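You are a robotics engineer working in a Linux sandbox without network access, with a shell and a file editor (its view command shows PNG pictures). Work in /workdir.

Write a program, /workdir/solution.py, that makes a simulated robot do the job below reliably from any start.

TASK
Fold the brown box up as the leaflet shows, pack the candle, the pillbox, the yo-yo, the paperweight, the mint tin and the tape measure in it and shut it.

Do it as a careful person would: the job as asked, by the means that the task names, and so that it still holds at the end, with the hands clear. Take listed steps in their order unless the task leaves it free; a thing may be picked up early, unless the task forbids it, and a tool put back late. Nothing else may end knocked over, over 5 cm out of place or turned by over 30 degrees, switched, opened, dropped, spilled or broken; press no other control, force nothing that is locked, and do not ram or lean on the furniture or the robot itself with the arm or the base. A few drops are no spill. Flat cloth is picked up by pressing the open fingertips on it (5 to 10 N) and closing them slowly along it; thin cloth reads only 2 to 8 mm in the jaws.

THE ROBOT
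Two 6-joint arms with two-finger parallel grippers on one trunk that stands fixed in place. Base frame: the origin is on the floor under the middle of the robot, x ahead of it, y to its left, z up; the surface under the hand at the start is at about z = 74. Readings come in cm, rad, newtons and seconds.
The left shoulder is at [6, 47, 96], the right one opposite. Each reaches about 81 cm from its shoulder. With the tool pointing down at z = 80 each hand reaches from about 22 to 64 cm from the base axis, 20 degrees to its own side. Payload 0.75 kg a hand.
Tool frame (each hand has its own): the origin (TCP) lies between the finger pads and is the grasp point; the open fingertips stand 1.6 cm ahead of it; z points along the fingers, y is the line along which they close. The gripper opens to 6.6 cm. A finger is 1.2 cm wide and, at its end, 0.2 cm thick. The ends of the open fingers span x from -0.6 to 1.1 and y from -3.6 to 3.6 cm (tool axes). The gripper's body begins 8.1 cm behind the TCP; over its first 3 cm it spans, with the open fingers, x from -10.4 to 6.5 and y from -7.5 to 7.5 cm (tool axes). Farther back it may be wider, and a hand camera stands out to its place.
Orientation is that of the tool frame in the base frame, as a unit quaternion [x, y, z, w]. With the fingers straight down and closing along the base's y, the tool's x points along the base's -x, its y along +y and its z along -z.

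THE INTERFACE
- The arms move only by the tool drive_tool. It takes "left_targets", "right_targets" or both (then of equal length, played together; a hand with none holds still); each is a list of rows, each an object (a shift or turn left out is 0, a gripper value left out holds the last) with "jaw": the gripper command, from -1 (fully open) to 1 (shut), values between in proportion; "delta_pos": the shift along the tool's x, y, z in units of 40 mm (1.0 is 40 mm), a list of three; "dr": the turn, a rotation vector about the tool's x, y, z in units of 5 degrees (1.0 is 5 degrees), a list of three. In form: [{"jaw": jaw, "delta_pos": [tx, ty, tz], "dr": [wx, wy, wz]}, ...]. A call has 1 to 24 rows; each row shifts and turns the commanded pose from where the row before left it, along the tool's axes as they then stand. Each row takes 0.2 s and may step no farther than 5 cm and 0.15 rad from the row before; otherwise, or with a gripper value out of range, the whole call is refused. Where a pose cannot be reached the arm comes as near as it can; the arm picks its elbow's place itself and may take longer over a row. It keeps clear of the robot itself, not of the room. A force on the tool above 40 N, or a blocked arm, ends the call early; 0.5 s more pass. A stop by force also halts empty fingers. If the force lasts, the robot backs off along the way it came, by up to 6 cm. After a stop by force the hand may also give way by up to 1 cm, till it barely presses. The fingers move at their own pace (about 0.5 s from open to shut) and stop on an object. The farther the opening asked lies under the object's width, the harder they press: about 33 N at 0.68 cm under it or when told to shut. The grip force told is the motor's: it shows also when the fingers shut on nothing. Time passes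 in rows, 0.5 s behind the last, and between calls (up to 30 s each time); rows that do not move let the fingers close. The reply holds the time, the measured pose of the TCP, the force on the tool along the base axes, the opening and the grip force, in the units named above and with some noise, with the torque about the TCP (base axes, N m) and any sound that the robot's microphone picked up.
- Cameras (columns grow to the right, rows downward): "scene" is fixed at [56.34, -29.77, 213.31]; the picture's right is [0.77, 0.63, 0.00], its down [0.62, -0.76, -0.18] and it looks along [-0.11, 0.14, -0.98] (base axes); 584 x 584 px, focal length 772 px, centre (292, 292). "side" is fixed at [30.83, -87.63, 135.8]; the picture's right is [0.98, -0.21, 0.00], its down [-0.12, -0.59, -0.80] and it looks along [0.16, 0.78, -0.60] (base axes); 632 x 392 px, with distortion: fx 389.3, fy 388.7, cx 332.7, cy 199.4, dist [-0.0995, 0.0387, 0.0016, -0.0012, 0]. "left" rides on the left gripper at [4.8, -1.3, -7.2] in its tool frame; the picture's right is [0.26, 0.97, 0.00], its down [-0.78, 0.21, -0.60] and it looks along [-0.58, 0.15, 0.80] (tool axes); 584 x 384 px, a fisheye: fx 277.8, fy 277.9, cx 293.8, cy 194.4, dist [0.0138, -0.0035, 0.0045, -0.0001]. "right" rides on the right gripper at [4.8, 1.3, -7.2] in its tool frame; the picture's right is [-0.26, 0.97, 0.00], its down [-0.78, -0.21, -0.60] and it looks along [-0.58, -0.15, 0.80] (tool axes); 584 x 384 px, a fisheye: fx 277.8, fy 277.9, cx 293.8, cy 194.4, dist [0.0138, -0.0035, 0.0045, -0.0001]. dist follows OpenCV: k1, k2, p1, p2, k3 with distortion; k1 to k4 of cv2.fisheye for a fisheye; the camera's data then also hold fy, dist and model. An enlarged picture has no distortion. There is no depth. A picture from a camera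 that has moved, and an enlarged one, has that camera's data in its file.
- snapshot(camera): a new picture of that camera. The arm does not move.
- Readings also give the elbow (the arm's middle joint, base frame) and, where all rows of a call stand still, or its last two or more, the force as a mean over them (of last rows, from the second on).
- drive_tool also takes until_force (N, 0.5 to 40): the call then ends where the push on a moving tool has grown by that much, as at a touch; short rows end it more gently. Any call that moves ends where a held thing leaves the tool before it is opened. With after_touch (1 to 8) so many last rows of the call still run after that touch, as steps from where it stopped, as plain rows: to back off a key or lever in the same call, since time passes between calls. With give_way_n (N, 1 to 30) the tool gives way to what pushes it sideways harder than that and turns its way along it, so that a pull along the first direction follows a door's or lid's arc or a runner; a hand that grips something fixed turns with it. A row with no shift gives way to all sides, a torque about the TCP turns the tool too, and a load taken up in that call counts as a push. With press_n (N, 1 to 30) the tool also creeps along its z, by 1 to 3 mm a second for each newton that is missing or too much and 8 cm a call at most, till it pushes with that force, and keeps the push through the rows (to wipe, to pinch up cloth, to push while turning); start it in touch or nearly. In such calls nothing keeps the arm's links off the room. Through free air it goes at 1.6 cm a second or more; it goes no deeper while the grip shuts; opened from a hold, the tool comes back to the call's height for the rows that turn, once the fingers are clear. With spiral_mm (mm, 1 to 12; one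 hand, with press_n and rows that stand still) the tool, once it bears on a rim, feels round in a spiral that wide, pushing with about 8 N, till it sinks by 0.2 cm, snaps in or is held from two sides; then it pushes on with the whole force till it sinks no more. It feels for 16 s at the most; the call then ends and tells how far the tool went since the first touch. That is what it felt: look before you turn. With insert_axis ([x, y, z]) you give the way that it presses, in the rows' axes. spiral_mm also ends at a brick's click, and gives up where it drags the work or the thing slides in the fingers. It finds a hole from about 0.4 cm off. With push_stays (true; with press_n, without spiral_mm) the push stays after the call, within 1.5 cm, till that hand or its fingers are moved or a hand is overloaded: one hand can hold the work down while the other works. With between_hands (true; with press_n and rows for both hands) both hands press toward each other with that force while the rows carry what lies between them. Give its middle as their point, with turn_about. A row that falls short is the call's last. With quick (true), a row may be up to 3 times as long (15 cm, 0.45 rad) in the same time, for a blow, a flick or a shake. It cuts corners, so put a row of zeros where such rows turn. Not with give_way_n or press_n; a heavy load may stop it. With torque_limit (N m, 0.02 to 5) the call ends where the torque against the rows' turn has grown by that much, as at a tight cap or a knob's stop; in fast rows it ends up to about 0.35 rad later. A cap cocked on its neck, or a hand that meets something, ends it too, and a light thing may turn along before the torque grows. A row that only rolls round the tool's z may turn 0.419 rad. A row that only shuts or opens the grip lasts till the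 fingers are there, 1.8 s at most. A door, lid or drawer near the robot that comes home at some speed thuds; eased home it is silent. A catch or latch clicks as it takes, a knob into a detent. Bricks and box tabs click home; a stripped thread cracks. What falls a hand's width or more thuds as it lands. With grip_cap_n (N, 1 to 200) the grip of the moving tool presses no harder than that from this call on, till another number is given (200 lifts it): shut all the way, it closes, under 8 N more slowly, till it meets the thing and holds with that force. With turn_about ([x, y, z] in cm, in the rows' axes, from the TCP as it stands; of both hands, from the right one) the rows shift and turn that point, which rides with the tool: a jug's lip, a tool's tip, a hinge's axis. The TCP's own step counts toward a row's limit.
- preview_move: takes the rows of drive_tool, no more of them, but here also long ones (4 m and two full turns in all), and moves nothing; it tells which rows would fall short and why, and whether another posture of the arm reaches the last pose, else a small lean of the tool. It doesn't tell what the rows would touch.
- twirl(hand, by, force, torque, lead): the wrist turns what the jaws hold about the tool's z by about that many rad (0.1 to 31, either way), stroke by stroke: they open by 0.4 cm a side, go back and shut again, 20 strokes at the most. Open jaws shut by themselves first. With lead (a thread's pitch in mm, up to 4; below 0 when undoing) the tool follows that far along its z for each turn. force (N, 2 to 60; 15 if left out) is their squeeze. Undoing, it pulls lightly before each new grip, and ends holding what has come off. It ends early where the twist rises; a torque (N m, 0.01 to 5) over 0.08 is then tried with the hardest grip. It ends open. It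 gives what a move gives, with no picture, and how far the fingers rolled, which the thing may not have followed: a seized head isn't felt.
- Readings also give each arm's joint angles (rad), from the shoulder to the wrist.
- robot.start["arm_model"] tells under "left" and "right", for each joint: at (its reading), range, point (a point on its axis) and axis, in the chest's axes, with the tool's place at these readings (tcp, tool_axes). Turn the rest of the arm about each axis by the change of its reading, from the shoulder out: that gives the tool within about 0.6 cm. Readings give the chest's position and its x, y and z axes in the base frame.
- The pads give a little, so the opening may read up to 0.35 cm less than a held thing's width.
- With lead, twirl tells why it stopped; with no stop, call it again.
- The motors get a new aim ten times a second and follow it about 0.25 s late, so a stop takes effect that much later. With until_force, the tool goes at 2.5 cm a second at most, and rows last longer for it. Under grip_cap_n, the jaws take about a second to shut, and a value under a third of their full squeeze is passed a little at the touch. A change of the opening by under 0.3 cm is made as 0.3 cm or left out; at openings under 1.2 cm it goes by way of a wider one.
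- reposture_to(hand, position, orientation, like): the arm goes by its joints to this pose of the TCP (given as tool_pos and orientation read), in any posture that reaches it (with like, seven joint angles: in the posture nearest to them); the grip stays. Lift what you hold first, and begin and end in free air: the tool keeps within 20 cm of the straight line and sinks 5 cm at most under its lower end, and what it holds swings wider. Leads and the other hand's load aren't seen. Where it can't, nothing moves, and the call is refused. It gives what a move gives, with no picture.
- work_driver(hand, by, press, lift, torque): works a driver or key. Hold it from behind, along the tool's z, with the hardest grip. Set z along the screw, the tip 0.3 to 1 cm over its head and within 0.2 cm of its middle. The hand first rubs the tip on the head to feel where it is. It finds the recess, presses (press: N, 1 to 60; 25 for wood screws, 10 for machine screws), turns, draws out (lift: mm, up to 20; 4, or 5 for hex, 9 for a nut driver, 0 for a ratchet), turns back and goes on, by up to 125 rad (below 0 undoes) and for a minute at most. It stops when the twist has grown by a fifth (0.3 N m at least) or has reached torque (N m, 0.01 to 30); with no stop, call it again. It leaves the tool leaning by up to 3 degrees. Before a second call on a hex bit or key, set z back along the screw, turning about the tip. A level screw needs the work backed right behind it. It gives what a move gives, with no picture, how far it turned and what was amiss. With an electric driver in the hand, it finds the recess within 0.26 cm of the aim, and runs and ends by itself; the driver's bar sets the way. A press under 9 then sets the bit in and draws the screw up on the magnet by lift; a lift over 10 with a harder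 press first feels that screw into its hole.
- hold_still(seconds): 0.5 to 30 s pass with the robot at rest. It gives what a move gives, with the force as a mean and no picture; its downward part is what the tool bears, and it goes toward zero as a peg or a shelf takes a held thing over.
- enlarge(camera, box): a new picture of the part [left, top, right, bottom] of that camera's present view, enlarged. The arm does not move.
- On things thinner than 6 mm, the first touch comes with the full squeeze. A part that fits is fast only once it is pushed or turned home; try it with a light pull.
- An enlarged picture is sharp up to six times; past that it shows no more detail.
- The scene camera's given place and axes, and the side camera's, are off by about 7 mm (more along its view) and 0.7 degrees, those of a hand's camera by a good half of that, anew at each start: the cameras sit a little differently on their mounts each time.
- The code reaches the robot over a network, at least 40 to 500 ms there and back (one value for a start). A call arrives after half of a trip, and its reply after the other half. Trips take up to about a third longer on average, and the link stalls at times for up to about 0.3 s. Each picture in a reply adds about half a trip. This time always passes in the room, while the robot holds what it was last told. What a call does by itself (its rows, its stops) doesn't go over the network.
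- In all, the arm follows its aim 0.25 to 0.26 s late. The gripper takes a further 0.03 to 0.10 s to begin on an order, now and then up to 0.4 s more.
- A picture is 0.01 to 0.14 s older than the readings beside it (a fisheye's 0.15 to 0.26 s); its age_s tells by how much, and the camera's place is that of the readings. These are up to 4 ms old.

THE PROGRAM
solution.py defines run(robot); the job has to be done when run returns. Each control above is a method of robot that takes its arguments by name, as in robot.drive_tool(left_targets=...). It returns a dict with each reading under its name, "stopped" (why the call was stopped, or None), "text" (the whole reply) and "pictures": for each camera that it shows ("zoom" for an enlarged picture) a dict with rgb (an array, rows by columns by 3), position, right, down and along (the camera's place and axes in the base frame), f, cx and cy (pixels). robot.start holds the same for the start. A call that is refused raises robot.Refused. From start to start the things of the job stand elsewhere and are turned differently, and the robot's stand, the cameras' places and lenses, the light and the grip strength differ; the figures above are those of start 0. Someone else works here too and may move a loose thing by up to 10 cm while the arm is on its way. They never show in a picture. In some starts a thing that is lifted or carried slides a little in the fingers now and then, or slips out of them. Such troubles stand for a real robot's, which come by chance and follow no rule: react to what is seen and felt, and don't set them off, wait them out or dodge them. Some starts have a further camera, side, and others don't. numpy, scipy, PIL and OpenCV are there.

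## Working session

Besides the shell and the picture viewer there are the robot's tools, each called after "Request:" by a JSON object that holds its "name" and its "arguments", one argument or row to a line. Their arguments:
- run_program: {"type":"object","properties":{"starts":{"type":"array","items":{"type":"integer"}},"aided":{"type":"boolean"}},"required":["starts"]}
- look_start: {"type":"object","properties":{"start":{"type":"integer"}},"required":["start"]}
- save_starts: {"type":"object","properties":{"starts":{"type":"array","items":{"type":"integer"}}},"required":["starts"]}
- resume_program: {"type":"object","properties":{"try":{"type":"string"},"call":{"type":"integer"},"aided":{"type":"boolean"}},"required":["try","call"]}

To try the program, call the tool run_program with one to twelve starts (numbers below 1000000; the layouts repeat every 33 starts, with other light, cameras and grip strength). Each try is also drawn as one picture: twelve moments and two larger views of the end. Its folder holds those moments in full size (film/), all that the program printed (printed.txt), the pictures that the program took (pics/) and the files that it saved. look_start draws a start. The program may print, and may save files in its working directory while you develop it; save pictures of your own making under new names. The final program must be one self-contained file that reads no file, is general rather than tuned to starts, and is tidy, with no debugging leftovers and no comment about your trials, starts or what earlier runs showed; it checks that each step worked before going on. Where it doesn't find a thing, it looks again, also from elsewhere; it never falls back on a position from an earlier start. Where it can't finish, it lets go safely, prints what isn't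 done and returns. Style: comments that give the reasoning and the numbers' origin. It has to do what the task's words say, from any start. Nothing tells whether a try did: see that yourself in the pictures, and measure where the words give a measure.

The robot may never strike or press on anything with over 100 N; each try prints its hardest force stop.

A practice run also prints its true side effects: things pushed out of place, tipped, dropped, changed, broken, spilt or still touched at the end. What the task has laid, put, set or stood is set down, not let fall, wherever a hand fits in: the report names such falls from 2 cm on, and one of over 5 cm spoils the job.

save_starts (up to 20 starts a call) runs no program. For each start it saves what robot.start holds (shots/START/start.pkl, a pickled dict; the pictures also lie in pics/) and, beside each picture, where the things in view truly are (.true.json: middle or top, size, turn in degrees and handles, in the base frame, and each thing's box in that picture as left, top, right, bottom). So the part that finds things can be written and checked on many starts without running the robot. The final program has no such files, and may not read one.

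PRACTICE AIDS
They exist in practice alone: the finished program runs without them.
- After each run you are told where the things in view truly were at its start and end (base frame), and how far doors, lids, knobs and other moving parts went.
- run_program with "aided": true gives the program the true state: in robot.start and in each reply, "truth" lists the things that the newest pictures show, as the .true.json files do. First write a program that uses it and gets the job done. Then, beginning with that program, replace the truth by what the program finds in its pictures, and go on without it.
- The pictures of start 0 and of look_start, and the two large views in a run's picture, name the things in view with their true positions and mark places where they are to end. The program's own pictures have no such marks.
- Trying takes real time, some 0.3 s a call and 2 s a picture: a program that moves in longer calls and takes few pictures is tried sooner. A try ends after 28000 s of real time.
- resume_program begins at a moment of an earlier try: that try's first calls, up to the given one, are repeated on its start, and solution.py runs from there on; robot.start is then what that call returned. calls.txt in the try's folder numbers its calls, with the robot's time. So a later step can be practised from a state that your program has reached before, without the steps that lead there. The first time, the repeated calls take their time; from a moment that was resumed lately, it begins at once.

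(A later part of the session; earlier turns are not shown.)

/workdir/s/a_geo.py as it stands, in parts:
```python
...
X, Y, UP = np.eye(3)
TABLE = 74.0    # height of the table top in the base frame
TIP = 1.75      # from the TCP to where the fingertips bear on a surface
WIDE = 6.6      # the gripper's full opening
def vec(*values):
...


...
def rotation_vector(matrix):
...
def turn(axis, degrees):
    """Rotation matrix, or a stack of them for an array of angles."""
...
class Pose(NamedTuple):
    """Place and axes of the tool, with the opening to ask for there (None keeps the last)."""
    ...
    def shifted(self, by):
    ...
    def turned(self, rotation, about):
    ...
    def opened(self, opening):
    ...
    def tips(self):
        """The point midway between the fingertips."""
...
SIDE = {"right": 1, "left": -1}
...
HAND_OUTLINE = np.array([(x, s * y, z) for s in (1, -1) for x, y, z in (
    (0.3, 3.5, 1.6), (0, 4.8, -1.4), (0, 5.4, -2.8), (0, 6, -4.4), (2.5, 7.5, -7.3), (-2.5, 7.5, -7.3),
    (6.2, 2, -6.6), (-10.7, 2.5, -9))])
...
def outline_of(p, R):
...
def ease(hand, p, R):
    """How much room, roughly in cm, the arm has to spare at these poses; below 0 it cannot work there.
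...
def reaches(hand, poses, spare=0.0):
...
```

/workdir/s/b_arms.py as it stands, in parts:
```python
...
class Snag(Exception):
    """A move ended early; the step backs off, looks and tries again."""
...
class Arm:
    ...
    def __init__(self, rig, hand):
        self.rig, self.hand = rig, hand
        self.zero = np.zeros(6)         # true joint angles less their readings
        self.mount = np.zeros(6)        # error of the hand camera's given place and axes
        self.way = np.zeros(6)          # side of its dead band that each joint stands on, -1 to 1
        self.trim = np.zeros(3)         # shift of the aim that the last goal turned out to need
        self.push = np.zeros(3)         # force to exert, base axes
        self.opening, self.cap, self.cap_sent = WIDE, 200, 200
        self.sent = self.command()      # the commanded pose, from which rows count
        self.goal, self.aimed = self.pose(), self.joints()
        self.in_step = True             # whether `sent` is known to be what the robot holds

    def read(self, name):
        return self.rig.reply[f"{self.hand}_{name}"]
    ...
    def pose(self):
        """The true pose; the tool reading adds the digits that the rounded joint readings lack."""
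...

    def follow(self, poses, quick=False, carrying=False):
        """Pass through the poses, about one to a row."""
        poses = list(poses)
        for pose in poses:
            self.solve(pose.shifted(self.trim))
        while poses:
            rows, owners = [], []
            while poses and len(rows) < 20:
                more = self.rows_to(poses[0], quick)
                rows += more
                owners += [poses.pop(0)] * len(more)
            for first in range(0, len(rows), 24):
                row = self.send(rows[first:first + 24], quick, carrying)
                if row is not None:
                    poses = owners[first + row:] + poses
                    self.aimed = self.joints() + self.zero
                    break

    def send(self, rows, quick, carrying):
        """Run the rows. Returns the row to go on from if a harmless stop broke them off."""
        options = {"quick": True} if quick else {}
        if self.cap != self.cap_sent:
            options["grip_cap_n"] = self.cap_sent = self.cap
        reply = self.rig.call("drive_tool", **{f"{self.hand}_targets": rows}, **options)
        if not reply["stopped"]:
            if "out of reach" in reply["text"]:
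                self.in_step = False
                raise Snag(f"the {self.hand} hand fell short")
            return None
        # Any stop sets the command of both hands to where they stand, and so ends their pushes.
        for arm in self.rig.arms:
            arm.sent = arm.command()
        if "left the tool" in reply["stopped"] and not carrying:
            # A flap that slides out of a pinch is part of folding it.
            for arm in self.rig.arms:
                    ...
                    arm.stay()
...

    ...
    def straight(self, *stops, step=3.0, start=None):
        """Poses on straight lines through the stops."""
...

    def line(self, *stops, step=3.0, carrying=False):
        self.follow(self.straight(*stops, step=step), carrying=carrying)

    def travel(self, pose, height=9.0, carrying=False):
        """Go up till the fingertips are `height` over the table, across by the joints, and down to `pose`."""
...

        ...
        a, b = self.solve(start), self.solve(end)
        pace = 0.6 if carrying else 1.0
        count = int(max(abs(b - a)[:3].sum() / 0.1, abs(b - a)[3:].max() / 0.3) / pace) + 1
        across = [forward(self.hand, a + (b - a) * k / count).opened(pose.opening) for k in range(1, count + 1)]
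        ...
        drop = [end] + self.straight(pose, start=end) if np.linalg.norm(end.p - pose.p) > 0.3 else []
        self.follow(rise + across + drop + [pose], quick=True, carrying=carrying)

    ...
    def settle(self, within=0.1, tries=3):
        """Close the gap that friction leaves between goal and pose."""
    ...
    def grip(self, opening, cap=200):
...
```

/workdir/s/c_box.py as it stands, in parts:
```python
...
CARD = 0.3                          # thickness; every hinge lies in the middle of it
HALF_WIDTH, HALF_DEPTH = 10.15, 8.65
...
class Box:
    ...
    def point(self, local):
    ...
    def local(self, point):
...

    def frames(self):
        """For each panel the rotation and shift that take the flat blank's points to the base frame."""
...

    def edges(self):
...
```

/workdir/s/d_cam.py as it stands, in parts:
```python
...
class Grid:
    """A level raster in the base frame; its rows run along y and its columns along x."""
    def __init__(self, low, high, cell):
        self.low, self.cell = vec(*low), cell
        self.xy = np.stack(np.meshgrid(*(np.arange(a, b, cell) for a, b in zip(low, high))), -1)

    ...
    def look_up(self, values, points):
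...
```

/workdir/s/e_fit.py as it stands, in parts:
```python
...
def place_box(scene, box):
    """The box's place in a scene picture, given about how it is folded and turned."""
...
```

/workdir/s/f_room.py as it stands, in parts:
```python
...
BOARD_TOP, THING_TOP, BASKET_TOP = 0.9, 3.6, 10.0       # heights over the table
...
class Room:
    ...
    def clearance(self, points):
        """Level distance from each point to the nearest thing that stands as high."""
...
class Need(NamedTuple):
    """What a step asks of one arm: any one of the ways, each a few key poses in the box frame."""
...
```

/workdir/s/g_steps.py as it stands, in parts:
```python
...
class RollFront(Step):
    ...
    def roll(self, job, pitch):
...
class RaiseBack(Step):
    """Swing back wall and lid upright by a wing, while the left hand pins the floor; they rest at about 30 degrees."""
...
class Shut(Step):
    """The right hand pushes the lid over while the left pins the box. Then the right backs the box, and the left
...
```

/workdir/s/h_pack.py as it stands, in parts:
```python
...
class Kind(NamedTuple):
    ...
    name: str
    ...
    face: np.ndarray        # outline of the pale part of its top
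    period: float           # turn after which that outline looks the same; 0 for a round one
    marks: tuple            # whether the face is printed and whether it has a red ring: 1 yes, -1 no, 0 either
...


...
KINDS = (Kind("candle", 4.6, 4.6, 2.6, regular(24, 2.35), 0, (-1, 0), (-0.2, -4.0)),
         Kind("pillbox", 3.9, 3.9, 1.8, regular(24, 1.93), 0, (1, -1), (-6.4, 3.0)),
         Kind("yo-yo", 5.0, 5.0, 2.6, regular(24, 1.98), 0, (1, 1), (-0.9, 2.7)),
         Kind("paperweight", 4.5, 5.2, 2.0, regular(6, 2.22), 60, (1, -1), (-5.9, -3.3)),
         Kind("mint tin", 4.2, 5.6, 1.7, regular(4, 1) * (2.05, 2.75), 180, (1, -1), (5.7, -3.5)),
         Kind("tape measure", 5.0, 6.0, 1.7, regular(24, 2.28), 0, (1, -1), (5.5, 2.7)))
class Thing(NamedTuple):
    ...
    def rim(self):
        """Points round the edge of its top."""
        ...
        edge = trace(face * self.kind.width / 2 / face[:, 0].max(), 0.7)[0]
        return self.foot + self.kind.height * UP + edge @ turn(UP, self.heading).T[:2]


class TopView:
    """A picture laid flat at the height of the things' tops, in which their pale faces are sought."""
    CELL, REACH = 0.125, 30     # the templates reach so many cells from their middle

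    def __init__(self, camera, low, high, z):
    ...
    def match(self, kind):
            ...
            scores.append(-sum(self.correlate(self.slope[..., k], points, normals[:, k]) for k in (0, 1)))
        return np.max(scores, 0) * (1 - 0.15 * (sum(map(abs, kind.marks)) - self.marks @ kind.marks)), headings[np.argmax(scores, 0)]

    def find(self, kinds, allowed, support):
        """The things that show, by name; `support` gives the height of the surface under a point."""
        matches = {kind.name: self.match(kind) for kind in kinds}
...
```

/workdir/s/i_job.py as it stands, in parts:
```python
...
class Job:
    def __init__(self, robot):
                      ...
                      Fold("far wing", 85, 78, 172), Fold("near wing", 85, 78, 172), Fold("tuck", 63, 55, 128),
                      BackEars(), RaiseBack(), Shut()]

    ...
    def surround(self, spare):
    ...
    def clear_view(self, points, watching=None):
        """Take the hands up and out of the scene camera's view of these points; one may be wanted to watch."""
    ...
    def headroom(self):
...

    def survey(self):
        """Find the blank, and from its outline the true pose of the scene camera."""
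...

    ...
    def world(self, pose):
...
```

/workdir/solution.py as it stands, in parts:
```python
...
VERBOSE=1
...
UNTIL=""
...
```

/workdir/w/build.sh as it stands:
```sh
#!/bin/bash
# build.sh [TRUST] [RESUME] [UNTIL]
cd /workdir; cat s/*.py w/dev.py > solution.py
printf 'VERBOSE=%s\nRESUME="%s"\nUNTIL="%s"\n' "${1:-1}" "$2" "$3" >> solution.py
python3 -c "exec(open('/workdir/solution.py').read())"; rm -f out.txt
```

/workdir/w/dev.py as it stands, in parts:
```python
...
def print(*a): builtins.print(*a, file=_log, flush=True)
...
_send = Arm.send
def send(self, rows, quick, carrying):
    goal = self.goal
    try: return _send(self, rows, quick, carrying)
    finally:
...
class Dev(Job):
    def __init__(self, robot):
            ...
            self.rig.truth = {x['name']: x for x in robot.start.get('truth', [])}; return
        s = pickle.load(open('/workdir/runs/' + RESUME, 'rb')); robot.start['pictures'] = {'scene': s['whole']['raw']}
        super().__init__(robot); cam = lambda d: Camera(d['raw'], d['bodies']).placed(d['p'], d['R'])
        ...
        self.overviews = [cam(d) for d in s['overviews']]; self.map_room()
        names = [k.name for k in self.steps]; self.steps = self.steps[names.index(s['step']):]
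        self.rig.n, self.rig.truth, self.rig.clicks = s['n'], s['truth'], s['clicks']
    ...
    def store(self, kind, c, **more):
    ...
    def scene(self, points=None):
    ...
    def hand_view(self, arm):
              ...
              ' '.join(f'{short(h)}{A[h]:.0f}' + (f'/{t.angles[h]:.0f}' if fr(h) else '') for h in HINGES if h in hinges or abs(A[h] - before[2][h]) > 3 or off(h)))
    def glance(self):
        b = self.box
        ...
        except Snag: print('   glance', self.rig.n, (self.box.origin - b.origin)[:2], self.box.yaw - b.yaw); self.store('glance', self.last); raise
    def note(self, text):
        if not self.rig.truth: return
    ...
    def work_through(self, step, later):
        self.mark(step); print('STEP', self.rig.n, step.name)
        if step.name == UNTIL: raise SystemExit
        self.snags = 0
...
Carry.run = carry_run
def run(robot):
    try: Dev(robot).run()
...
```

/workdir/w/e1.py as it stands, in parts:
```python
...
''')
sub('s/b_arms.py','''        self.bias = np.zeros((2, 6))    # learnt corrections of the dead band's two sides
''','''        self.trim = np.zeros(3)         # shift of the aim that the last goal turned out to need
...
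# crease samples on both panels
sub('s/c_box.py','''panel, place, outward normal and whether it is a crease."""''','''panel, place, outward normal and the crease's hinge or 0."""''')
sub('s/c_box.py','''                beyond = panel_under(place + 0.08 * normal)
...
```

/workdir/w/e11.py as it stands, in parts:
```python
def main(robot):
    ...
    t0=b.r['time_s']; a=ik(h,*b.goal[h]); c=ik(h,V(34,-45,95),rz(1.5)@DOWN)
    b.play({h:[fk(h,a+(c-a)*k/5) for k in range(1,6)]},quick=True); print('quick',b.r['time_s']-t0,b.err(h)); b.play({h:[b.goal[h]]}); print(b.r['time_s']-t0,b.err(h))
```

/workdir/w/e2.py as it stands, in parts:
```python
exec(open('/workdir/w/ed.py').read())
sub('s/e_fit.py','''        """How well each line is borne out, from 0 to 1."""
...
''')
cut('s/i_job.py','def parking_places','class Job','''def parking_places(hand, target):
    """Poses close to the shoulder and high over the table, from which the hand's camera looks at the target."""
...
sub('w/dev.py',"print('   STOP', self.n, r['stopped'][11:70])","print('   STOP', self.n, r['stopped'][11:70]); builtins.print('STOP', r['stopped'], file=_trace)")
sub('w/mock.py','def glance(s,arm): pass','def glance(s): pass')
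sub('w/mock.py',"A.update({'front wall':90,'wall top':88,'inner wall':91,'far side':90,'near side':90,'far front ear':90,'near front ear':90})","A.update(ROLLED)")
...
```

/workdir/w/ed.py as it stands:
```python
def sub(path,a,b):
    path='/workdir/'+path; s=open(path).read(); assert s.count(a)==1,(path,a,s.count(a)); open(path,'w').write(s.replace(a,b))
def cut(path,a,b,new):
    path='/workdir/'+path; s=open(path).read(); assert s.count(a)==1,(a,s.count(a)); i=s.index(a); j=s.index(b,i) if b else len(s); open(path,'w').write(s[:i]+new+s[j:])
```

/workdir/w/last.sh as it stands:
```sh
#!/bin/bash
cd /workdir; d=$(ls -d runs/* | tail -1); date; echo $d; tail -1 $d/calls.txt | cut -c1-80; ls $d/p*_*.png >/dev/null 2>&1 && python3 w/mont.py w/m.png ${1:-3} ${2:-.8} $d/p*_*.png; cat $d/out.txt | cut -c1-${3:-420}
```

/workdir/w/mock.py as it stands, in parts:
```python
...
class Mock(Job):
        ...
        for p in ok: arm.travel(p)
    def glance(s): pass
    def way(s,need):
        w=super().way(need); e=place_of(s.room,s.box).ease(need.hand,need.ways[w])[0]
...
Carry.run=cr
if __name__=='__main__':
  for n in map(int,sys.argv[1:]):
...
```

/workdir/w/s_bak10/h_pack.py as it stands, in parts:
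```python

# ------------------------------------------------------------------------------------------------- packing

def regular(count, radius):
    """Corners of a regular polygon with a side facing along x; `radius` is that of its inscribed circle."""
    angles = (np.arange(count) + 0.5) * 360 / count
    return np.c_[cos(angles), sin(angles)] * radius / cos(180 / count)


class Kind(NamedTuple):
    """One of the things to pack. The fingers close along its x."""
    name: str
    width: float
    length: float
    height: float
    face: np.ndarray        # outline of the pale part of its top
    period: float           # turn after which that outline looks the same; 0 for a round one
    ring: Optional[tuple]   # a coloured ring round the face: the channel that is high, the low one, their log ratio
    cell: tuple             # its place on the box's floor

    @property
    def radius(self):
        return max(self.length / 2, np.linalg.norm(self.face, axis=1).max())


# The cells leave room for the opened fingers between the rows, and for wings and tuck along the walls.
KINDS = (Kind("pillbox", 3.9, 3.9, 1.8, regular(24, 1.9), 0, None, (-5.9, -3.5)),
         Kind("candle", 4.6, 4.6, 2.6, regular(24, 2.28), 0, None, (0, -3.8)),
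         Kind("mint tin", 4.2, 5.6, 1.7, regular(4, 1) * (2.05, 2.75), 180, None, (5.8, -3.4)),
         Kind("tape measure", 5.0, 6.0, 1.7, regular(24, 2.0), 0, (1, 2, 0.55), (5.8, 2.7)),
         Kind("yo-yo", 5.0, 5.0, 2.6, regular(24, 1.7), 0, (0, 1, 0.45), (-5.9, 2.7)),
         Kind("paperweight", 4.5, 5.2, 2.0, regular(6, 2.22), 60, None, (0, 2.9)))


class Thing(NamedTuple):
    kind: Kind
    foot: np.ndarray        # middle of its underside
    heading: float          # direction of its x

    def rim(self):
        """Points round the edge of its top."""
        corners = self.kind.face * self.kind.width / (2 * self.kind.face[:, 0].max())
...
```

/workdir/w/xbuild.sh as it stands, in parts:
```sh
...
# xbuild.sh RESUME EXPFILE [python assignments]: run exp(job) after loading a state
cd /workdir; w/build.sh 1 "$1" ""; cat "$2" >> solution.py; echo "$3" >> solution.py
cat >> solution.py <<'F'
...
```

```bash
cd /workdir; cat > w/q.py <<'E'
exec(open('/workdir/w/ed.py').read())
f='s/h_pack.py'
cut(f,'        return np.max(scores, 0) * (1','\n    def find','''        unlike = sum(map(abs, kind.marks)) - self.marks @ kind.marks
        return np.max(scores, 0) * (1 - 0.15 * unlike), headings[np.argmax(scores, 0)]
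''')
open('/workdir/'+f,'a').write('''

# ------------------------------------------------------------------------------------------------- packing

PITCHES = np.arange(-35, 36, 5)     # a hand reaches farther by leaning about its closing line
HEADINGS = np.arange(0, 360, 15)


def grips_on(foot, headings, pitches):
    """Tool places and axes, by heading and pitch, that put the middle of the pads 1 cm over a thing's foot."""
    R = turn(UP, headings)[:, None] @ np.c_[Y, X, -UP] @ turn(Y, pitches)
    return foot + 1.05 * UP - R @ vec(0.25, 0, TIP - 0.6), R


def grip_on(foot, heading, pitch):
    return Pose(*(k[0, 0] for k in grips_on(foot, [heading], [pitch])))


def turn_between(a, b, period=360):
    return (b - a + period / 2) % period - period / 2


def cell_of(box, kind):
    return box.point(vec(*kind.cell, CARD))


class Move(NamedTuple):
    hand: str
    pick: Pose
    raised: Pose
    over: Pose
    put: Pose
    packs: bool     # whether it ends in the box


class Transfer:
    """Plans how a thing gets to its cell: at once, or to a stop from which the right hand can take it on.

    A hand leans alike where it takes the thing and where it sets it down, so the thing stays level."""

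    def __init__(self, job, thing, others, shunned):
        """`shunned` are the headings at which a grip on this thing has failed."""
        self.job, self.thing, self.kind = job, thing, thing.kind
        clutter = np.concatenate([job.box.edges()] + [other.rim() for other in others])
        self.clutter = clutter[clutter[:, 2] > TABLE + 0.6]
        self.headings = thing.heading + np.arange(0, 360, self.kind.period or 15)
        self.opening = min(self.kind.width + (0.9 if job.box.holds(thing.foot) else 2), WIDE)
        doubt = sum((abs(turn_between(k, self.headings, 180)) < 35 for k in shunned), 0 * self.headings)
        self.picks = {hand: self.room_at(hand, thing.foot, self.headings, self.opening) for hand in SIDE}
        self.doubt = 0.3 * doubt

    def room_at(self, hand, foot, headings, opening=None):
        """By heading and pitch, the room that arm and hand have there; to set the thing down if no opening."""
        p, R = grips_on(foot, headings, PITCHES)
        near = self.clutter[np.linalg.norm(self.clutter - foot, axis=1) < 15]
        x, y, z = np.moveaxis((near - p[..., None, :]) @ R, -1, 0)
        # The fingers are wedges that thicken by these slopes from their tips; the gripper's body follows them.
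        back, span = TIP - z, (opening or self.kind.width + 0.8) / 2 + 0.15
        fingers = np.maximum.reduce([-0.2 - 0.355 * back - x, x - 0.75 - 0.22 * back, abs(y) - span - 0.44 * back, -back])
        body = np.maximum.reduce([abs(x + 2.1) - 8.6, abs(y) - 7.5, 8.2 - back])
        room = np.minimum(fingers, body).min(-1, initial=9)
        if opening is None:
            beside = abs((near - foot) @ turn(UP, headings))[..., :2] - vec(self.kind.width, self.kind.length) / 2
            room = np.minimum(room, beside.max(-1).min(-1, initial=9)[:, None])
        outline = np.maximum(outline_of(p, R), (-np.inf, -np.inf, TABLE + THING_TOP + 1))     # the tall things only
        arm = np.minimum(ease(hand, p, R), self.job.room.clearance(outline).min(-1) - 0.8)
        return np.minimum(room, np.where(arm > 0, 0.3 + arm / 3, arm - 1))

    def best(self, hand, feet, headings, worth, packs):
        """The roomiest move to one of the places; `worth` caps the merit of each place and heading."""
        picks = self.picks[hand]
        if picks.max() < -0.5 or not len(feet):
            return None
        puts = np.minimum([self.room_at(hand, foot, headings) for foot in feet], worth[..., None])
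        room = np.minimum(picks[:, None, None], puts)
        twist = abs(turn_between(self.headings[:, None], headings))
        merit = room - abs(PITCHES) / 100 - (twist / 900 + self.doubt[:, None])[:, None, :, None]
        merit[room < -0.5] = -np.inf        # a wall gives way by that much
        for index in np.argsort(-merit, axis=None)[:min(300, np.isfinite(merit).sum())]:
            taken, place, left, pitch = np.unravel_index(index, merit.shape)
            pick = grip_on(self.thing.foot, self.headings[taken], PITCHES[pitch])
            put = grip_on(feet[place], headings[left], PITCHES[pitch])
            # It is carried just clear of what lies along its way, so that it cannot fall far.
            way = np.linspace(self.thing.foot, feet[place], 12)
            beneath = np.linalg.norm((self.clutter[:, None] - way)[..., :2], axis=-1).min(1) < 6
            height = self.clutter[beneath, 2].max(initial=TABLE + BOARD_TOP) + 1.5
            raised, over = pick.shifted((height - way[0, 2]) * UP), put.shifted((height - way[-1, 2]) * UP)
            if reaches(hand, self.job.arms[hand].straight(raised, over, put, start=pick), -0.3):
                return Move(hand, pick.opened(self.opening), raised, over, put, packs)
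        return None

    def stops(self):
        """Free, level places on the table or the board, where both hands come near."""
        room = self.job.room
        feet = Grid((24, -24), (54, 24), 2).points(TABLE).reshape(-1, 3)
        off_board = room.grid.look_up(room.off_board, feet)
        feet[:, 2] += BOARD_TOP * (off_board < 0)
        x, y, _ = self.job.box.local(feet).T
        apart = np.linalg.norm((feet[:, None] - self.clutter)[..., :2], axis=-1).min(1)
        return feet[(abs(off_board) > 3.3) & (room.support(feet) > 4) & (apart > 5)
                    & ((y > HALF_DEPTH) | (abs(x) > HALF_WIDTH))]

    def plan(self):
        box = self.job.box
        cell, across = cell_of(box, self.kind), box.yaw + vec(90, -90)
        # It may stand a little off its cell where a neighbour crowds it.
        nudges = np.array([(x, y, 0) for x in (0, -0.35, 0.35) for y in (0, -0.3, 0.3)])
        cells, worth = cell + nudges @ box.R.T, 0.6 - 0.5 * np.linalg.norm(nudges, axis=1)[:, None]
        for hand in SIDE:
            move = self.best(hand, cells, across, worth, True)
            if move:
                return move
        feet, into_cell = self.stops(), np.max([self.room_at("right", k, across) for k in cells], (0, 1))
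        onward = np.array([(np.minimum(self.room_at("right", foot, HEADINGS, WIDE), into_cell + 1)
                            - abs(PITCHES) / 50)[:, into_cell > -0.5].max(1, initial=-9) for foot in feet])
        alike = range(0, len(HEADINGS), int(self.kind.period or 15) // 15)
        onward = np.max([np.roll(onward.reshape(-1, len(HEADINGS)), k, 1) for k in alike], 0)
        useful = onward.max(1) > 0
        for hand in ("left", "right"):
            move = self.best(hand, feet[useful], HEADINGS, onward[useful], False)
            if move:
                return move
        return None


class Pack(Step):
    """Each try looks for the things anew and makes one move."""
    tries = 32
    SQUEEZE = 15        # several times what the heaviest thing needs, and harmless to the tin

    def __init__(self):
        self.waiting, self.loose = list(KINDS), True
        self.set_in, self.unseen = set(), []
        self.shunned = {kind.name: [] for kind in KINDS}
        stop = vec(-2, HALF_DEPTH + 6.5, 0)
        self.wants = [Need("right", {k: [grip_on(vec(*kind.cell, CARD), k, 0) for kind in KINDS] for k in (90, -90)}),
                      Need("right", {k: [grip_on(stop, k, 0)] for k in (0, 90, 180, 270)}),
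                      Need("left", {(k, pitch): [grip_on(stop, k, pitch)] for k in (0, 45, 180, 225) for pitch in (-20, 0, 20)})]

    @property
    def name(self):
        return "packing the " + ", the ".join(kind.name for kind in self.waiting or KINDS)

    def done(self, job):
        return not self.waiting

    def will_do(self, job):
        return not self.loose

    def needs(self, box):
        return self.wants

    def run(self, job):
        things = job.find_things()
        # A thing that fell into the box is set down anew, wherever it landed.
        self.waiting = [kind for kind in KINDS if kind.name not in self.set_in or kind.name not in things
                        or np.linalg.norm(things[kind.name].foot - cell_of(job.box, kind)) > 0.9]
        self.loose = not all(kind.name in things and job.box.holds(things[kind.name].foot) for kind in KINDS)
        for thing in (things[kind.name] for kind in self.waiting if kind.name in things):
            others = [other for other in things.values() if other is not thing]
            transfer = Transfer(job, thing, others, self.shunned[thing.kind.name])
            move = transfer.plan()
            if move:
                self.set_in.discard(thing.kind.name)
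                self.bring(job, thing, self.take(job, thing, move))
                return
        if self.waiting:
            raise Snag("no way is found to the things that are left")

    def take(self, job, thing, move):
        """Returns the move, corrected by what the hand's camera sees from close by."""
        arm, kind = job.arms[move.hand], thing.kind
        arm.cap = 200
        arm.travel(move.pick.shifted(4.8 * UP), job.headroom())
        view = TopView(job.hand_view(arm)[0], thing.foot[:2] - 7, thing.foot[:2] + 7, thing.foot[2] + kind.height)
        near = np.linalg.norm(view.grid.xy - thing.foot[:2], axis=-1) < 1.2
        seen = view.find([kind], near, lambda point: thing.foot[2]).get(kind.name)
        if seen:
            twist = turn(UP, np.clip(turn_between(thing.heading, seen.heading, kind.period or 1), -10, 10))
            pick, raised = (k.turned(twist, thing.foot).shifted(seen.foot - thing.foot) for k in move[1:3])
            move = move._replace(pick=pick, raised=raised)
        elif not any(np.linalg.norm(thing.foot - foot) < 0.5 for foot in self.unseen):
            self.unseen.append(thing.foot)      # if the scene camera sees it there again, it is believed
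            raise Snag(f"the {kind.name} is not where it was")
        self.shunned[kind.name].append(np.degrees(np.arctan2(move.pick.R[1, 1], move.pick.R[0, 1])))
        self.lower(arm, move.pick, kind.height + 0.3, kind.height - 1.3)
        if not -0.5 < arm.grip(0, cap=self.SQUEEZE) - kind.width < 0.25:
            raise Snag(f"the grip on the {kind.name} is amiss")
        self.shunned[kind.name].pop()
        return move

    @staticmethod
    def lower(arm, pose, clear, probe):
        """Go down from `clear` over the pose; at `probe` over it, a hand that met something has only touched it."""
        arm.line(pose.shifted(clear * UP), step=1.5)
        arm.settle(0.1, 2)
        arm.line(pose.shifted(probe * UP), step=0.8)
        if arm.pose().p[2] > arm.goal.p[2] + 0.45:
            raise Snag("something is in the way")
        arm.line(pose, step=0.5)

    def bring(self, job, thing, move):
        arm, kind, over, put = job.arms[move.hand], thing.kind, move.over, move.put
        arm.loaded = True
        try:
            arm.line(move.raised, step=1.5)
            for _ in range(3):
                arm.line(over, step=2)
                before = job.box
                if not (move.packs and job.box_has_moved()):
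                    break
                over, put = (job.world(before.own(k)) for k in (over, put))
            self.set_down(arm, kind, put)
        except Snag:
            if arm.read("width") > kind.width - 1:      # it is still held, and goes back to where it stood
                arm.line(arm.goal.shifted((over.p - arm.goal.p) * UP), move.raised, step=2)
                self.set_down(arm, kind, move.pick.opened(None))
            raise
        finally:
            arm.loaded = False
        if move.packs:
            self.set_in.add(kind.name)

    def set_down(self, arm, kind, pose):
        self.lower(arm, pose.shifted(-0.1 * UP), 3.4, 1.0)
        if arm.read("width") < kind.width - 1:
            raise Snag(f"the {kind.name} has slipped")
        arm.loaded = False
        arm.grip(kind.width + 0.8, cap=self.SQUEEZE)
        arm.line(pose.shifted(5 * UP), step=1.2)
''')
f='s/b_arms.py'
sub(f,"        self.in_step = True             # whether `sent` is known to be what the robot holds\n","        self.in_step = True             # whether `sent` is known to be what the robot holds\n        self.loaded = False             # whether it carries a thing\n")
sub(f,"def follow(self, poses, quick=False, carrying=False)","def follow(self, poses, quick=False)")
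sub(f,"rows[first:first + 24], quick, carrying)","rows[first:first + 24], quick)")
sub(f,"def send(self, rows, quick, carrying)","def send(self, rows, quick)")
sub(f,"and not carrying:","and not self.loaded:")
sub(f,"step=3.0, carrying=False):\n        self.follow(self.straight(*stops, step=step), carrying=carrying)","step=3.0):\n        self.follow(self.straight(*stops, step=step))")
sub(f,"height=9.0, carrying=False)","height=9.0)")
sub(f,"        pace = 0.6 if carrying else 1.0\n","")
sub(f,"abs(b - a)[3:].max() / 0.3) / pace) + 1","abs(b - a)[3:].max() / 0.3)) + 1")
sub(f,"quick=True, carrying=carrying)","quick=True)")
f='s/c_box.py'
sub(f,"    def frames(self):","""    def own(self, pose):
        return Pose(self.local(pose.p), self.R.T @ pose.R, pose.opening)

    def holds(self, point):
        return (abs(self.local(point)[:2]) < (HALF_WIDTH, HALF_DEPTH)).all()

    def frames(self):""")
f='s/i_job.py'
sub(f,"RaiseBack(), Shut()]","RaiseBack(), Pack(), Shut()]")
cut(f,"    def glance(self):","    def survey",'''    def box_has_moved(self):
        """Check, past the arms, whether somebody has moved the box while they were on their way."""
        fit = place_box(self.scene(self.surround(10)), self.box)
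        moved = fit.share > 0.5 and np.linalg.norm(fit.box.edges() - self.box.edges(), axis=1).mean() > 0.6
        if moved:
            self.box = fit.box
        return moved

    def glance(self):
        if self.box_has_moved():
            raise Snag("the box has moved")

    def support(self, point):
        """Height of the surface that a thing stands on there."""
        if self.box.holds(point):
            return TABLE + CARD
        return TABLE + BOARD_TOP * (self.room.grid.look_up(self.room.off_board, point) < 0)

    def find_things(self):
        """The things by name. Those that the first picture misses are sought farther, and from the hands."""
        floor = self.box.point(np.array([(x, y, 0) for x in (-10, 10) for y in (-9, 9)]))
        places = np.r_[floor[:, :2], self.room.grid.xy[self.room.off_board < 0]]
        things, looks = {}, [(5, None), (16, None), (16, self.left), (16, self.right)]
        for spare, arm in looks:
            low, high = places.min(0) - spare, places.max(0) + spare
            region = Grid(low + 4, high - 2, 3).points(TABLE + 2).reshape(-1, 3)
            self.clear_view(region, arm)
            view = TopView(self.hand_view(arm)[0] if arm else self.scene(region), low, high, TABLE + 2.6)
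            points = view.grid.points(TABLE + THING_TOP + 1)
            allowed = (self.room.clearance(points) > 1) & (self.room.support(points) > 0)
            for thing in things.values():
                allowed &= np.linalg.norm((points - thing.foot)[..., :2], axis=-1) > 3.2
            things.update(view.find([kind for kind in KINDS if kind.name not in things], allowed, self.support))
            if len(things) == len(KINDS):
                break
        return things

''')
f='w/dev.py'
sub(f,"def send(self, rows, quick, carrying):","def send(self, rows, quick):")
sub(f,"_send(self, rows, quick, carrying)","_send(self, rows, quick)")
sub(f,"self.steps = self.steps[names.index(s['step']):]","self.steps = self.steps[[k[:7] if s['step'][:7] == 'packing' or FROM else k for k in names].index(FROM[:7] or (s['step'][:7] if s['step'][:7] == 'packing' else s['step'])):]")
sub(f,"        if step.name == UNTIL: raise SystemExit","        if UNTIL and step.name.startswith(UNTIL): raise SystemExit")
sub(f,"    def note(self, text):","""    def find_things(self):
        F = super().find_things(); self.store('things', self.last); T = self.rig.truth
        print('  things', ' '.join(f'{k.name[:4]}' + ('?' if k.name not in F else (str(self.box.local(F[k.name].foot)[:2].round(1)) if self.box.holds(F[k.name].foot) or VERBOSE > 1 else '') + (f' e{e:.1f}' if (e := np.linalg.norm(F[k.name].foot[:2] - T[k.name]['centre'][:2]) if k.name in T else 0) > .6 else '')) for k in KINDS))
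        return F
    def note(self, text):""")
sub(f,"def run(robot):","""_take = Pack.take
def take(self, job, thing, move):
    R = move.pick.R; print('  move', job.rig.n, thing.kind.name, move.hand, thing.foot[:2].round(1), '->', move.put.tips[:2].round(1), 'pitch', round(np.degrees(np.arccos(-R[2, 2]))), 'packs' * move.packs)
    try: m = _take(self, job, thing, move)
    finally: job.store('hand', job.slant, thing=(thing.kind.name, thing.foot, thing.heading))
    print('     seen', (m.pick.p - move.pick.p)[:2], 'w', job.arms[move.hand].read('width')); return m
Pack.take = take
def run(robot):""")
sub('w/build.sh',"""UNTIL="%s"\\n' "${1:-1}" "$2" "$3\"""","""UNTIL="%s"\\nFROM="%s"\\n' "${1:-1}" "$2" "$3" "$4\"""")
sub('w/mock.py',"    def glance(s): pass\n","""    def box_has_moved(s): return False
    def find_things(s):
        if not hasattr(s,'things'): s.things={k.name:Thing(k,vec(*s.T[k.name]['centre'][:2],74.9),s.T[k.name]['yaw']+90*(k.period==60)) for k in KINDS}
        s.things={n:(t._replace(foot=cell_of(s.box,t.kind),heading=s.box.yaw+90) if n in s.step.set_in else t) for n,t in s.things.items()}
        return dict(s.things)
""")
sub('w/mock.py',"if __name__==","""def take(self,job,thing,move):
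    a=job.arms[move.hand]; a.travel(move.pick.shifted(4.8*UP),job.headroom()); a.line(move.pick); a.line(move.raised,move.over,move.put); a.line(move.put.shifted(5*UP))
    R=move.put.R@move.pick.R.T; foot=move.put.p+R@(thing.foot-move.pick.p); job.things[thing.kind.name]=Thing(thing.kind,foot,thing.heading+np.degrees(rotation_vector(R)[2]))
    job.log.append(f"{thing.kind.name[0]}{move.hand[0].upper()}{np.degrees(np.arccos(-move.pick.R[2,2])):.0f}"+('' if move.packs else f'({foot[0]:.0f},{foot[1]:.0f})'))
    if move.packs: self.set_in.add(thing.kind.name)
Pack.take=take; Pack.bring=lambda *a:None; Pack.tries=15
if __name__==""")
E
python3 w/q.py; python3 w/mock.py 0 2 4 2>&1 | tail -30
```

```text
Traceback (most recent call last):
  File "/workdir/w/mock.py", line 55, in <module>
    st,T=start(n); r=Robot(st); j=Mock(r); j.T=T; r.cmd={a.hand:a.sent[:2] for a in j.rig.arms}; j.log=[]; t0=time.time(); j.run()
                                                                                                                           ~~~~~^^
  File "/workdir/s/i_job.py", line 233, in run
    self.work_through(self.steps[0], self.steps[1:3])
    ~~~~~~~~~~~~~~~~~^^^^^^^^^^^^^^^^^^^^^^^^^^^^^^^^
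  File "/workdir/w/mock.py", line 32, in work_through
    s.step=step; s.rig.robot.tag=type(step).__name__[:6]+''.join(w[0] for w in step.name.split()[-3:]); super().work_through(step,later)
                                                                                                        ~~~~~~~~~~~~~~~~~~~~^^^^^^^^^^^^
  File "/workdir/s/i_job.py", line 215, in work_through
    self.attempt(lambda: step.run(self), step.hinges)
    ~~~~~~~~~~~~^^^^^^^^^^^^^^^^^^^^^^^^^^^^^^^^^^^^^
  File "/workdir/s/i_job.py", line 195, in attempt
    work()
    ~~~~^^
  File "/workdir/s/i_job.py", line 215, in <lambda>
    self.attempt(lambda: step.run(self), step.hinges)
                         ~~~~~~~~^^^^^^
  File "/workdir/s/h_pack.py", line 265, in run
    move = transfer.plan()
  File "/workdir/s/h_pack.py", line 216, in plan
    feet, into_cell = self.stops(), np.max([self.room_at("right", k, across) for k in cells], (0, 1))
                      ~~~~~~~~~~^^
  File "/workdir/s/h_pack.py", line 200, in stops
    feet[:, 2] += BOARD_TOP * (off_board < 0)
numpy._core._exceptions._UFuncOutputCastingError: Cannot cast ufunc 'add' output from dtype('float64') to dtype('int64') with casting rule 'same_kind'
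```

```bash
cd /workdir; sed -i 's/np.arange(a, b, cell) for a, b in zip(low, high)/np.arange(a, b, cell, float) for a, b in zip(low, high)/' s/d_cam.py; python3 w/mock.py 0 2 4 9 11 12 2>&1 | tail -30
```

```text
/workdir/w/mock.py:50: RuntimeWarning: invalid value encountered in arccos
  job.log.append(f"{thing.kind.name[0]}{move.hand[0].upper()}{np.degrees(np.arccos(-move.pick.R[2,2])):.0f}"+('' if move.packs else f'({foot[0]:.0f},{foot[1]:.0f})'))
0 t1181 n493 cpu7 cal8 cal8 Earbei>(38,-19,8) RaiseFtfw>(38,-12,24) Foldtfw>(40,-7,4) Packttm>(36,-10,4) cL5(32,4) cR0 pR25 yL25 pL0(32,4) pR0 mL5(32,4) mR0 tL5(30,4) tR0 | BAD Foldtfs:-0.9/4.2 Packttm:-0.3/-7.6
2 t1271 n518 cpu8 cal8 cal>(41,-11,-12) cal8 Earfei>(35,-14,-4) RollFriis>(41,-11,-4) BackEatbe>(41,-11,12) cL30(32,2) cR0 pL25(32,2) pR0 yL5(30,4) yR0 pL0(32,2) pR10 mL0(30,4) mR0 tL0(32,2) tRnan Shutstl>(38,-9,4) | BAD Packttm:0.0/-6.2
Stopped (a pose is out of the left arm's reach); looking again.
4 t1260 n517 cpu9 cal8 cal>(40,-16,12) cal8 Earfei>(40,-16,-16) Earfei>(36,-17,8) RaiseFtfw>(35,-15,8) [RaiseFtfw -1.2] RollFriis>(39,-10,8) Packttm>(36,-13,12) cR35 pR10 yL0(30,-0) yR0 pR30 mL5(30,0) mR0 tL10(30,0) tR0 Shutstl>(36,-10,4) | BAD RaiseFtfw:0.7/-0.8 Foldtfw:-1.5/2.0 Packttm:0.1/-7.2
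9 t1244 n505 cpu7 cal8 cal8 Earfei>(35,-14,-4) RollFriis>(41,-11,-4) BackEatbe>(41,-11,12) cL0(32,2) cR0 pL0(32,2) pR0 yL0(30,2) yR0 pL0(32,2) pR10 mL5(30,4) mR0 tL15(30,4) tR0 Shutstl>(38,-9,8) | BAD Packttm:0.0/-6.4
Stopped (a pose is out of the left arm's reach); looking again.
11 t1196 n496 cpu9 cal8 cal>(39,-18,4) cal8 Earfei>(42,-21,-24) RaiseFtfw>(35,-18,4) [RaiseFtfw -2.8] RollFriis>(38,-13,4) Packttm>(37,-13,32) cR30 pR10 yL0(34,4) yR0 pR20 mL20(36,4) mR15 tL15(34,4) tR0 Shutstl>(36,-11,8) | BAD Foldtwt:-2.1/3.4 RaiseFtfw:-0.8/-2.0 Foldtfw:-1.5/6.8 Packttm:-0.2/-8.0
Stopped (no way is found to the things that are left); looking again.
Stopped (no way is found to the things that are left); looking again.
Stopped (no way is found to the things that are left); looking again.
Stopped (no way is found to the things that are left); looking again.
Stopped (no way is found to the things that are left); looking again.
Stopped (no way is found to the things that are left); looking again.
Stopped (no way is found to the things that are left); looking again.
Giving up: packing the mint tin does not take. Not done: packing the mint tin, shutting the lid.
12 t1093 n469 cpu9 cal8 cal>(37,-22,20) cal8 Foldtns>(43,-26,-32) RaiseFtfw>(34,-17,32) RaiseFtfw>(34,-12,16) RollFriis>(35,-12,32) Foldtfw>(35,-22,32) BackEatbe>(37,-14,8) cR35 pR15 yL0(30,2) yR0 pL25(32,2) pR10 tL35(30,-0) tR0 | BAD Foldtfs:-0.9/9.0 Foldtfw:-1.9/4.8 Packttm:-0.1/-7.9
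```

```bash
cd /workdir; cat > w/q.py <<'E'
exec(open('/workdir/w/ed.py').read())
f='s/h_pack.py'
sub(f,"PITCHES = np.arange(-35, 36, 5) ","PITCHES = np.arange(-50, 51, 5) ")
sub(f,"""        return self.foot + self.kind.height * UP + edge @ turn(UP, self.heading).T[:2]
""","""        return self.foot + self.kind.height * UP + edge @ turn(UP, self.heading).T[:2]

    def crosswise(self):
        \"\"\"The same thing, to be taken by its ends.\"\"\"
        kind = self.kind._replace(width=self.kind.length, length=self.kind.width, face=self.kind.face[::-1, ::-1])
        return Thing(kind, self.foot, self.heading + 90)
""")
sub(f,"""        outline = np.maximum(outline_of(p, R), (-np.inf, -np.inf, TABLE + THING_TOP + 1))     # the tall things only
        arm = np.minimum(ease(hand, p, R), self.job.room.clearance(outline).min(-1) - 0.8)
""","""        outline = outline_of(p, R)
        tall = self.job.room.clearance(np.maximum(outline, (-np.inf, -np.inf, TABLE + THING_TOP + 1))).min(-1)
        over_board = outline[..., HAND_OUTLINE[:, 2] < 0, 2].min(-1) - TABLE - BOARD_TOP
        arm = np.minimum.reduce([ease(hand, p, R), tall - 0.8, 3 * over_board - 1])
""")
sub(f,"""        for hand in SIDE:
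            move = self.best(hand, cells, across, worth, True)
            if move:
                return move
""","""        by_ends = self.kind.width > self.kind.length
        for hand in SIDE:
            move = not by_ends and self.best(hand, cells, across, worth, True)
            if move:
                return move
""")
sub(f,"""        alike = range(0, len(HEADINGS), int(self.kind.period or 15) // 15)
        onward = np.max([np.roll(onward.reshape(-1, len(HEADINGS)), k, 1) for k in alike], 0)
""","""        alike = range(90 * by_ends, 360, self.kind.period or 15)
        onward = np.max([np.roll(onward.reshape(-1, len(HEADINGS)), k // 15, 1) for k in alike], 0)
""")
sub(f,"    period: float  ","    period: int    ")
cut(f,"        for thing in (things[kind.name] for kind in self.waiting","        if self.waiting:","""        for name in (kind.name for kind in self.waiting if kind.name in things):
            others = [thing for other, thing in things.items() if other != name]
            for thing in [things[name]] + [things[name].crosswise()] * (things[name].kind.period == 180):
                move = Transfer(job, thing, others, self.shunned[name]).plan()
                if move:
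                    self.set_in.discard(name)
                    self.bring(job, thing, self.take(job, thing, move))
                    return
""")
sub('w/mock.py',"job.things[thing.kind.name]=Thing(thing.kind,foot,thing.heading+","old=job.things[thing.kind.name]; job.things[thing.kind.name]=Thing(old.kind,foot,old.heading+")
sub('w/mock.py',"np.arccos(-move.pick.R[2,2])","np.arccos(min(-move.pick.R[2,2],1))")
sub('w/dev.py',"np.arccos(-R[2, 2])","np.arccos(min(-R[2, 2], 1))")
E
python3 w/q.py; python3 w/mock.py 12 2>&1 | tail -30; w/build.sh 1 065_start0/state_588.pkl "" packing
```

```text
Stopped (no way is found to the things that are left); looking again.
Stopped (no way is found to the things that are left); looking again.
Stopped (no way is found to the things that are left); looking again.
Stopped (no way is found to the things that are left); looking again.
Stopped (no way is found to the things that are left); looking again.
Stopped (no way is found to the things that are left); looking again.
Stopped (no way is found to the things that are left); looking again.
Stopped (no way is found to the things that are left); looking again.
Giving up: packing the mint tin does not take. Not done: packing the mint tin, shutting the lid.
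12 t1081 n465 cpu12 cal8 cal>(37,-22,20) cal8 Foldtns>(43,-26,-32) RaiseFtfw>(34,-17,32) RaiseFtfw>(34,-12,16) RollFriis>(35,-12,32) Foldtfw>(35,-22,32) BackEatbe>(37,-14,8) cR35 pR15 yL0(38,0) yR0 pR40 tL40(36,2) tR0 | BAD Foldtfs:-0.9/9.0 Foldtfw:-1.9/4.8 Packttm:-0.1/-7.0
```

Request:
{"name": "resume_program", "arguments": {
  "try": "065_start0",
  "call": 588,
  "aided": true
}}

```text
start 0: the program ran to its end; ended at 1429 s after 257 calls; force stops 0; side effects: none; picture: runs/068_start0/film.png
truly, at the start (base frame, cm): brown box middle [41.4, -15.2, 74.1], turned -172.0 degrees; candle middle [34.2, 22.2, 76.2], turned -90.0 degrees; brown box inside top [41.5, -15.3, 74.3], turned -172.0 degrees; pillbox middle [34.2, 13.2, 75.8], turned -90.0 degrees; yo-yo middle [43.2, 22.1, 76.2], turned -90.0 degrees; paperweight middle [43.2, 13.1, 75.9], turned -90.0 degrees; mint tin middle [52.2, 22.1, 75.7], turned -90.0 degrees; tape measure middle [51.9, 13.1, 75.7], turned -90.0 degrees; blue kit board middle [43.2, 17.6, 74.4], turned -90.0 degrees; brown box right front ear middle [27.7, -5.7, 74.1], turned to -0.0 degrees (shut 90.0, open 0.0); brown box wall top middle [39.7, -1.8, 74.1], turned to -0.0 degrees (shut 90.0, open 0.0); brown box front wall middle [40.0, -4.3, 74.1], turned to -0.0 degrees (shut 90.0, open 0.0); brown box inner wall middle [39.3, 0.8, 74.1], turned to 0.0 degrees (shut 90.0, open 0.0); brown box right side middle [29.1, -16.8, 74.1], turned to 0.0 degrees (shut 90.0, open 0.0); brown box left front ear middle [52.3, -2.4, 74.1], turned to -0.0 degrees (shut 90.0, open 0.0); brown box right back ear middle [30.6, -27.6, 74.1], turned to 0.0 degrees (shut 90.0, open 0.0)
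truly, at the end (base frame, cm): brown box middle [36.4, -9.5, 74.1], turned -175.0 degrees; candle middle [36.7, -13.6, 75.6], turned -43.0 degrees; brown box inside top [36.5, -9.7, 74.3], turned -175.0 degrees; pillbox middle [29.6, -7.7, 75.2], turned 5.0 degrees; yo-yo middle [34.9, -7.1, 75.6], turned -84.0 degrees; paperweight middle [31.0, -13.2, 75.3], turned -55.0 degrees; mint tin middle [42.3, -12.6, 75.1], turned 95.0 degrees; tape measure middle [30.2, 4.4, 74.8], turned -135.0 degrees; brown box wall top middle [35.7, -1.2, 78.7], turned to 85.4 degrees (shut 90.0, open 0.0); brown box front wall middle [35.7, -0.9, 76.4], turned to 89.4 degrees (shut 90.0, open 0.0); brown box inner wall middle [35.8, -1.6, 76.5], turned to 93.7 degrees (shut 90.0, open 0.0); brown box right side middle [26.4, -10.4, 76.4], turned to 90.8 degrees (shut 90.0, open 0.0); blue kit board middle [43.2, 17.7, 74.4], turned -90.0 degrees; brown box left side middle [46.6, -8.6, 76.4], turned to 89.0 degrees (shut 90.0, open 0.0); brown box right back ear middle [29.6, -18.3, 76.4], turned to 93.5 degrees (shut 90.0, open 0.0); brown box back wall middle [37.3, -20.1, 75.2], turned to 28.0 degrees (shut 90.0, open 0.0)
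truly, parts that move: brown box right front ear turns from 90 (shut) to 0 (open) degrees: -0 at the start, -0 to -0 on the way, -0 at the end; brown box wall top turns from 90 (shut) to 0 (open) degrees: -0 at the start, -0 to 85.4 on the way, 85.4 at the end; brown box front wall turns from 90 (shut) to 0 (open) degrees: -0 at the start, -0 to 89.4 on the way, 89.4 at the end; brown box inner wall turns from 90 (shut) to 0 (open) degrees: 0 at the start, 0 to 93.7 on the way, 93.7 at the end; brown box right side turns from 90 (shut) to 0 (open) degrees: 0 at the start, 0 to 90.9 on the way, 90.8 at the end; brown box left front ear turns from 90 (shut) to 0 (open) degrees: -0 at the start, -0 to 89.6 on the way, 89.6 at the end; brown box right back ear turns from 90 (shut) to 0 (open) degrees: 0 at the start, 0 to 93.7 on the way, 93.5 at the end; brown box right lid wing turns from 90 (shut) to 0 (open) degrees: 89.7 at the start, 89.7 to 89.7 on the way, 89.7 at the end
```

```bash
cd /workdir; w/last.sh 3 .8 200 | sed 's/err \[[^]]*\] //'
```

```text
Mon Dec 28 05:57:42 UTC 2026
runs/068_start0
845 1429.2 s snapshot
STEP 588 packing the candle, the pillbox, the yo-yo, the paperweight, the mint tin, the tape measure
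  carry to [ 36. -10.] 4.0
  look 602 t1031 [36.1 -9.7] 5 K70/70 fw88/87
  things cand pill yo-y pape mint tape
  move 603 candle left [33.9 22. ] -> [32.   3.8] pitch 5 
     seen [-0.25  0.12] w 4.48
   STOP 611 row 4 (left hand): the held thing left the tool; the comman
Stopped (the held thing left the tool); looking again.
  look 615 t1049 [36.1 -9.7] 5 
  things cand pill yo-y pape mint tape
  move 617 candle left [33.9 21.8] -> [32.   3.8] pitch 5 
     seen [-0.25  0.12] w 4.48
  look 636 t1086 [36.1 -9.7] 5 
  things cand pill yo-y pape mint tape
  move 637 candle right [31.9  4.2] -> [ 36.  -13.7] pitch 0 packs
     seen [0.25 0.12] w 4.48
  look 660 t1124 [36.1 -9.7] 5 
  things cand[-0.1 -4.2] pill yo-y pape mint tape
  move 661 pillbox right [33.8 13. ] -> [29.  -7.7] pitch 25 packs
     seen [0.25 0.  ] w 3.77
  look 685 t1166 [36.1 -9.7] 5 
  things cand[-0.1 -4.2] pill[-6.7  2.4] yo-y pape mint tape
  move 686 yo-yo left [42.9 21.9] -> [35.1 -7.4] pitch 25 packs
     seen [-0.25  0.  ] w 4.85
  look 709 t1205 [36.1 -9.7] 5 
  things cand[-0.1 -4.2] pill[-6.7  2.4] yo-y[-1.4  2.5] pape mint tape
  move 710 paperweight left [42.8 12.9] -> [30.   3.8] pitch 0 
     seen [-0.12 -0.12] w 4.48
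  look 730 t1239 [36.1 -9.7] 5 
  things cand[-0.1 -4.2] pill[-6.7  2.4] yo-y[-1.4  2.5] pape mint tape
  move 731 paperweight right [29.9  4.1] -> [ 30.6 -13.5] pitch 0 packs
     seen [0.25 0.12] w 4.44
  look 755 t1277 [36.1 -9.7] 5 
  things cand[-0.1 -4.2] pill[-6.7  2.4] yo-y[-1.4  2.5] pape[-5.8 -3.2] mint tape
  move 756 mint tin left [51.9 21.8] -> [32.   3.7] pitch 5 
     seen [-0.12 -0.12] w 4.11
  look 776 t1312 [36.1 -9.7] 5 
  things cand[-0.1 -4.2] pill[-6.7  2.4] yo-y[-1.4  2.5] pape[-5.8 -3.2] mint tape
  move 777 mint tin right [32.3  4.1] -> [ 42.3 -12.6] pitch 0 packs
     seen [0.12 0.  ] w 4.14
  look 801 t1353 [36.1 -9.7] 5 
  things cand[-0.1 -4.2] pill[-6.7  2.4] yo-y[-1.4  2.5] pape[-5.8 -3.2] mint[ 5.6 -3.7] tape
  move 802 tape measure left [51.8 12.8] -> [30.   4.2] pitch 5 
Stopped (the grip on the tape measure is amiss); looking again.
  look 815 t1372 [36.1 -9.7] 5 
  things cand[-0.1 -4.2] pill[-6.7  2.4] yo-y[-1.4  2.5] pape[-5.8 -3.2] mint[ 5.6 -3.7] tape
  move 818 tape measure left [52.2 12.8] -> [30.   3.7] pitch 5 
     seen [0. 0.] w 4.85
  look 840 t1416 [36.1 -9.7] 5 
  things cand[-0.1 -4.2] pill[-6.7  2.4] yo-y[-1.4  2.5] pape[-5.8 -3.2] mint[ 5.6 -3.7] tape
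  move 841 tape measure right [30.1  3.9] -> [41.1 -6.5] pitch 0 packs
a: step.run(self), step.hinges)
                         ~~~~~~~~^^^^^^
  File "solution.py", line 2020, in run
    self.bring(job, thing, self.take(job, thing, move))
                           ~~~~~~~~~^^^^^^^^^^^^^^^^^^
  File "solution.py", line 2445, in take
    try: m = _take(self, job, thing, move)
             ~~~~~^^^^^^^^^^^^^^^^^^^^^^^^
  File "solution.py", line 2039, in take
    raise Snag(f"the {kind.name} is not where it was")
<run_path>.Snag: the tape measure is not where it was
```

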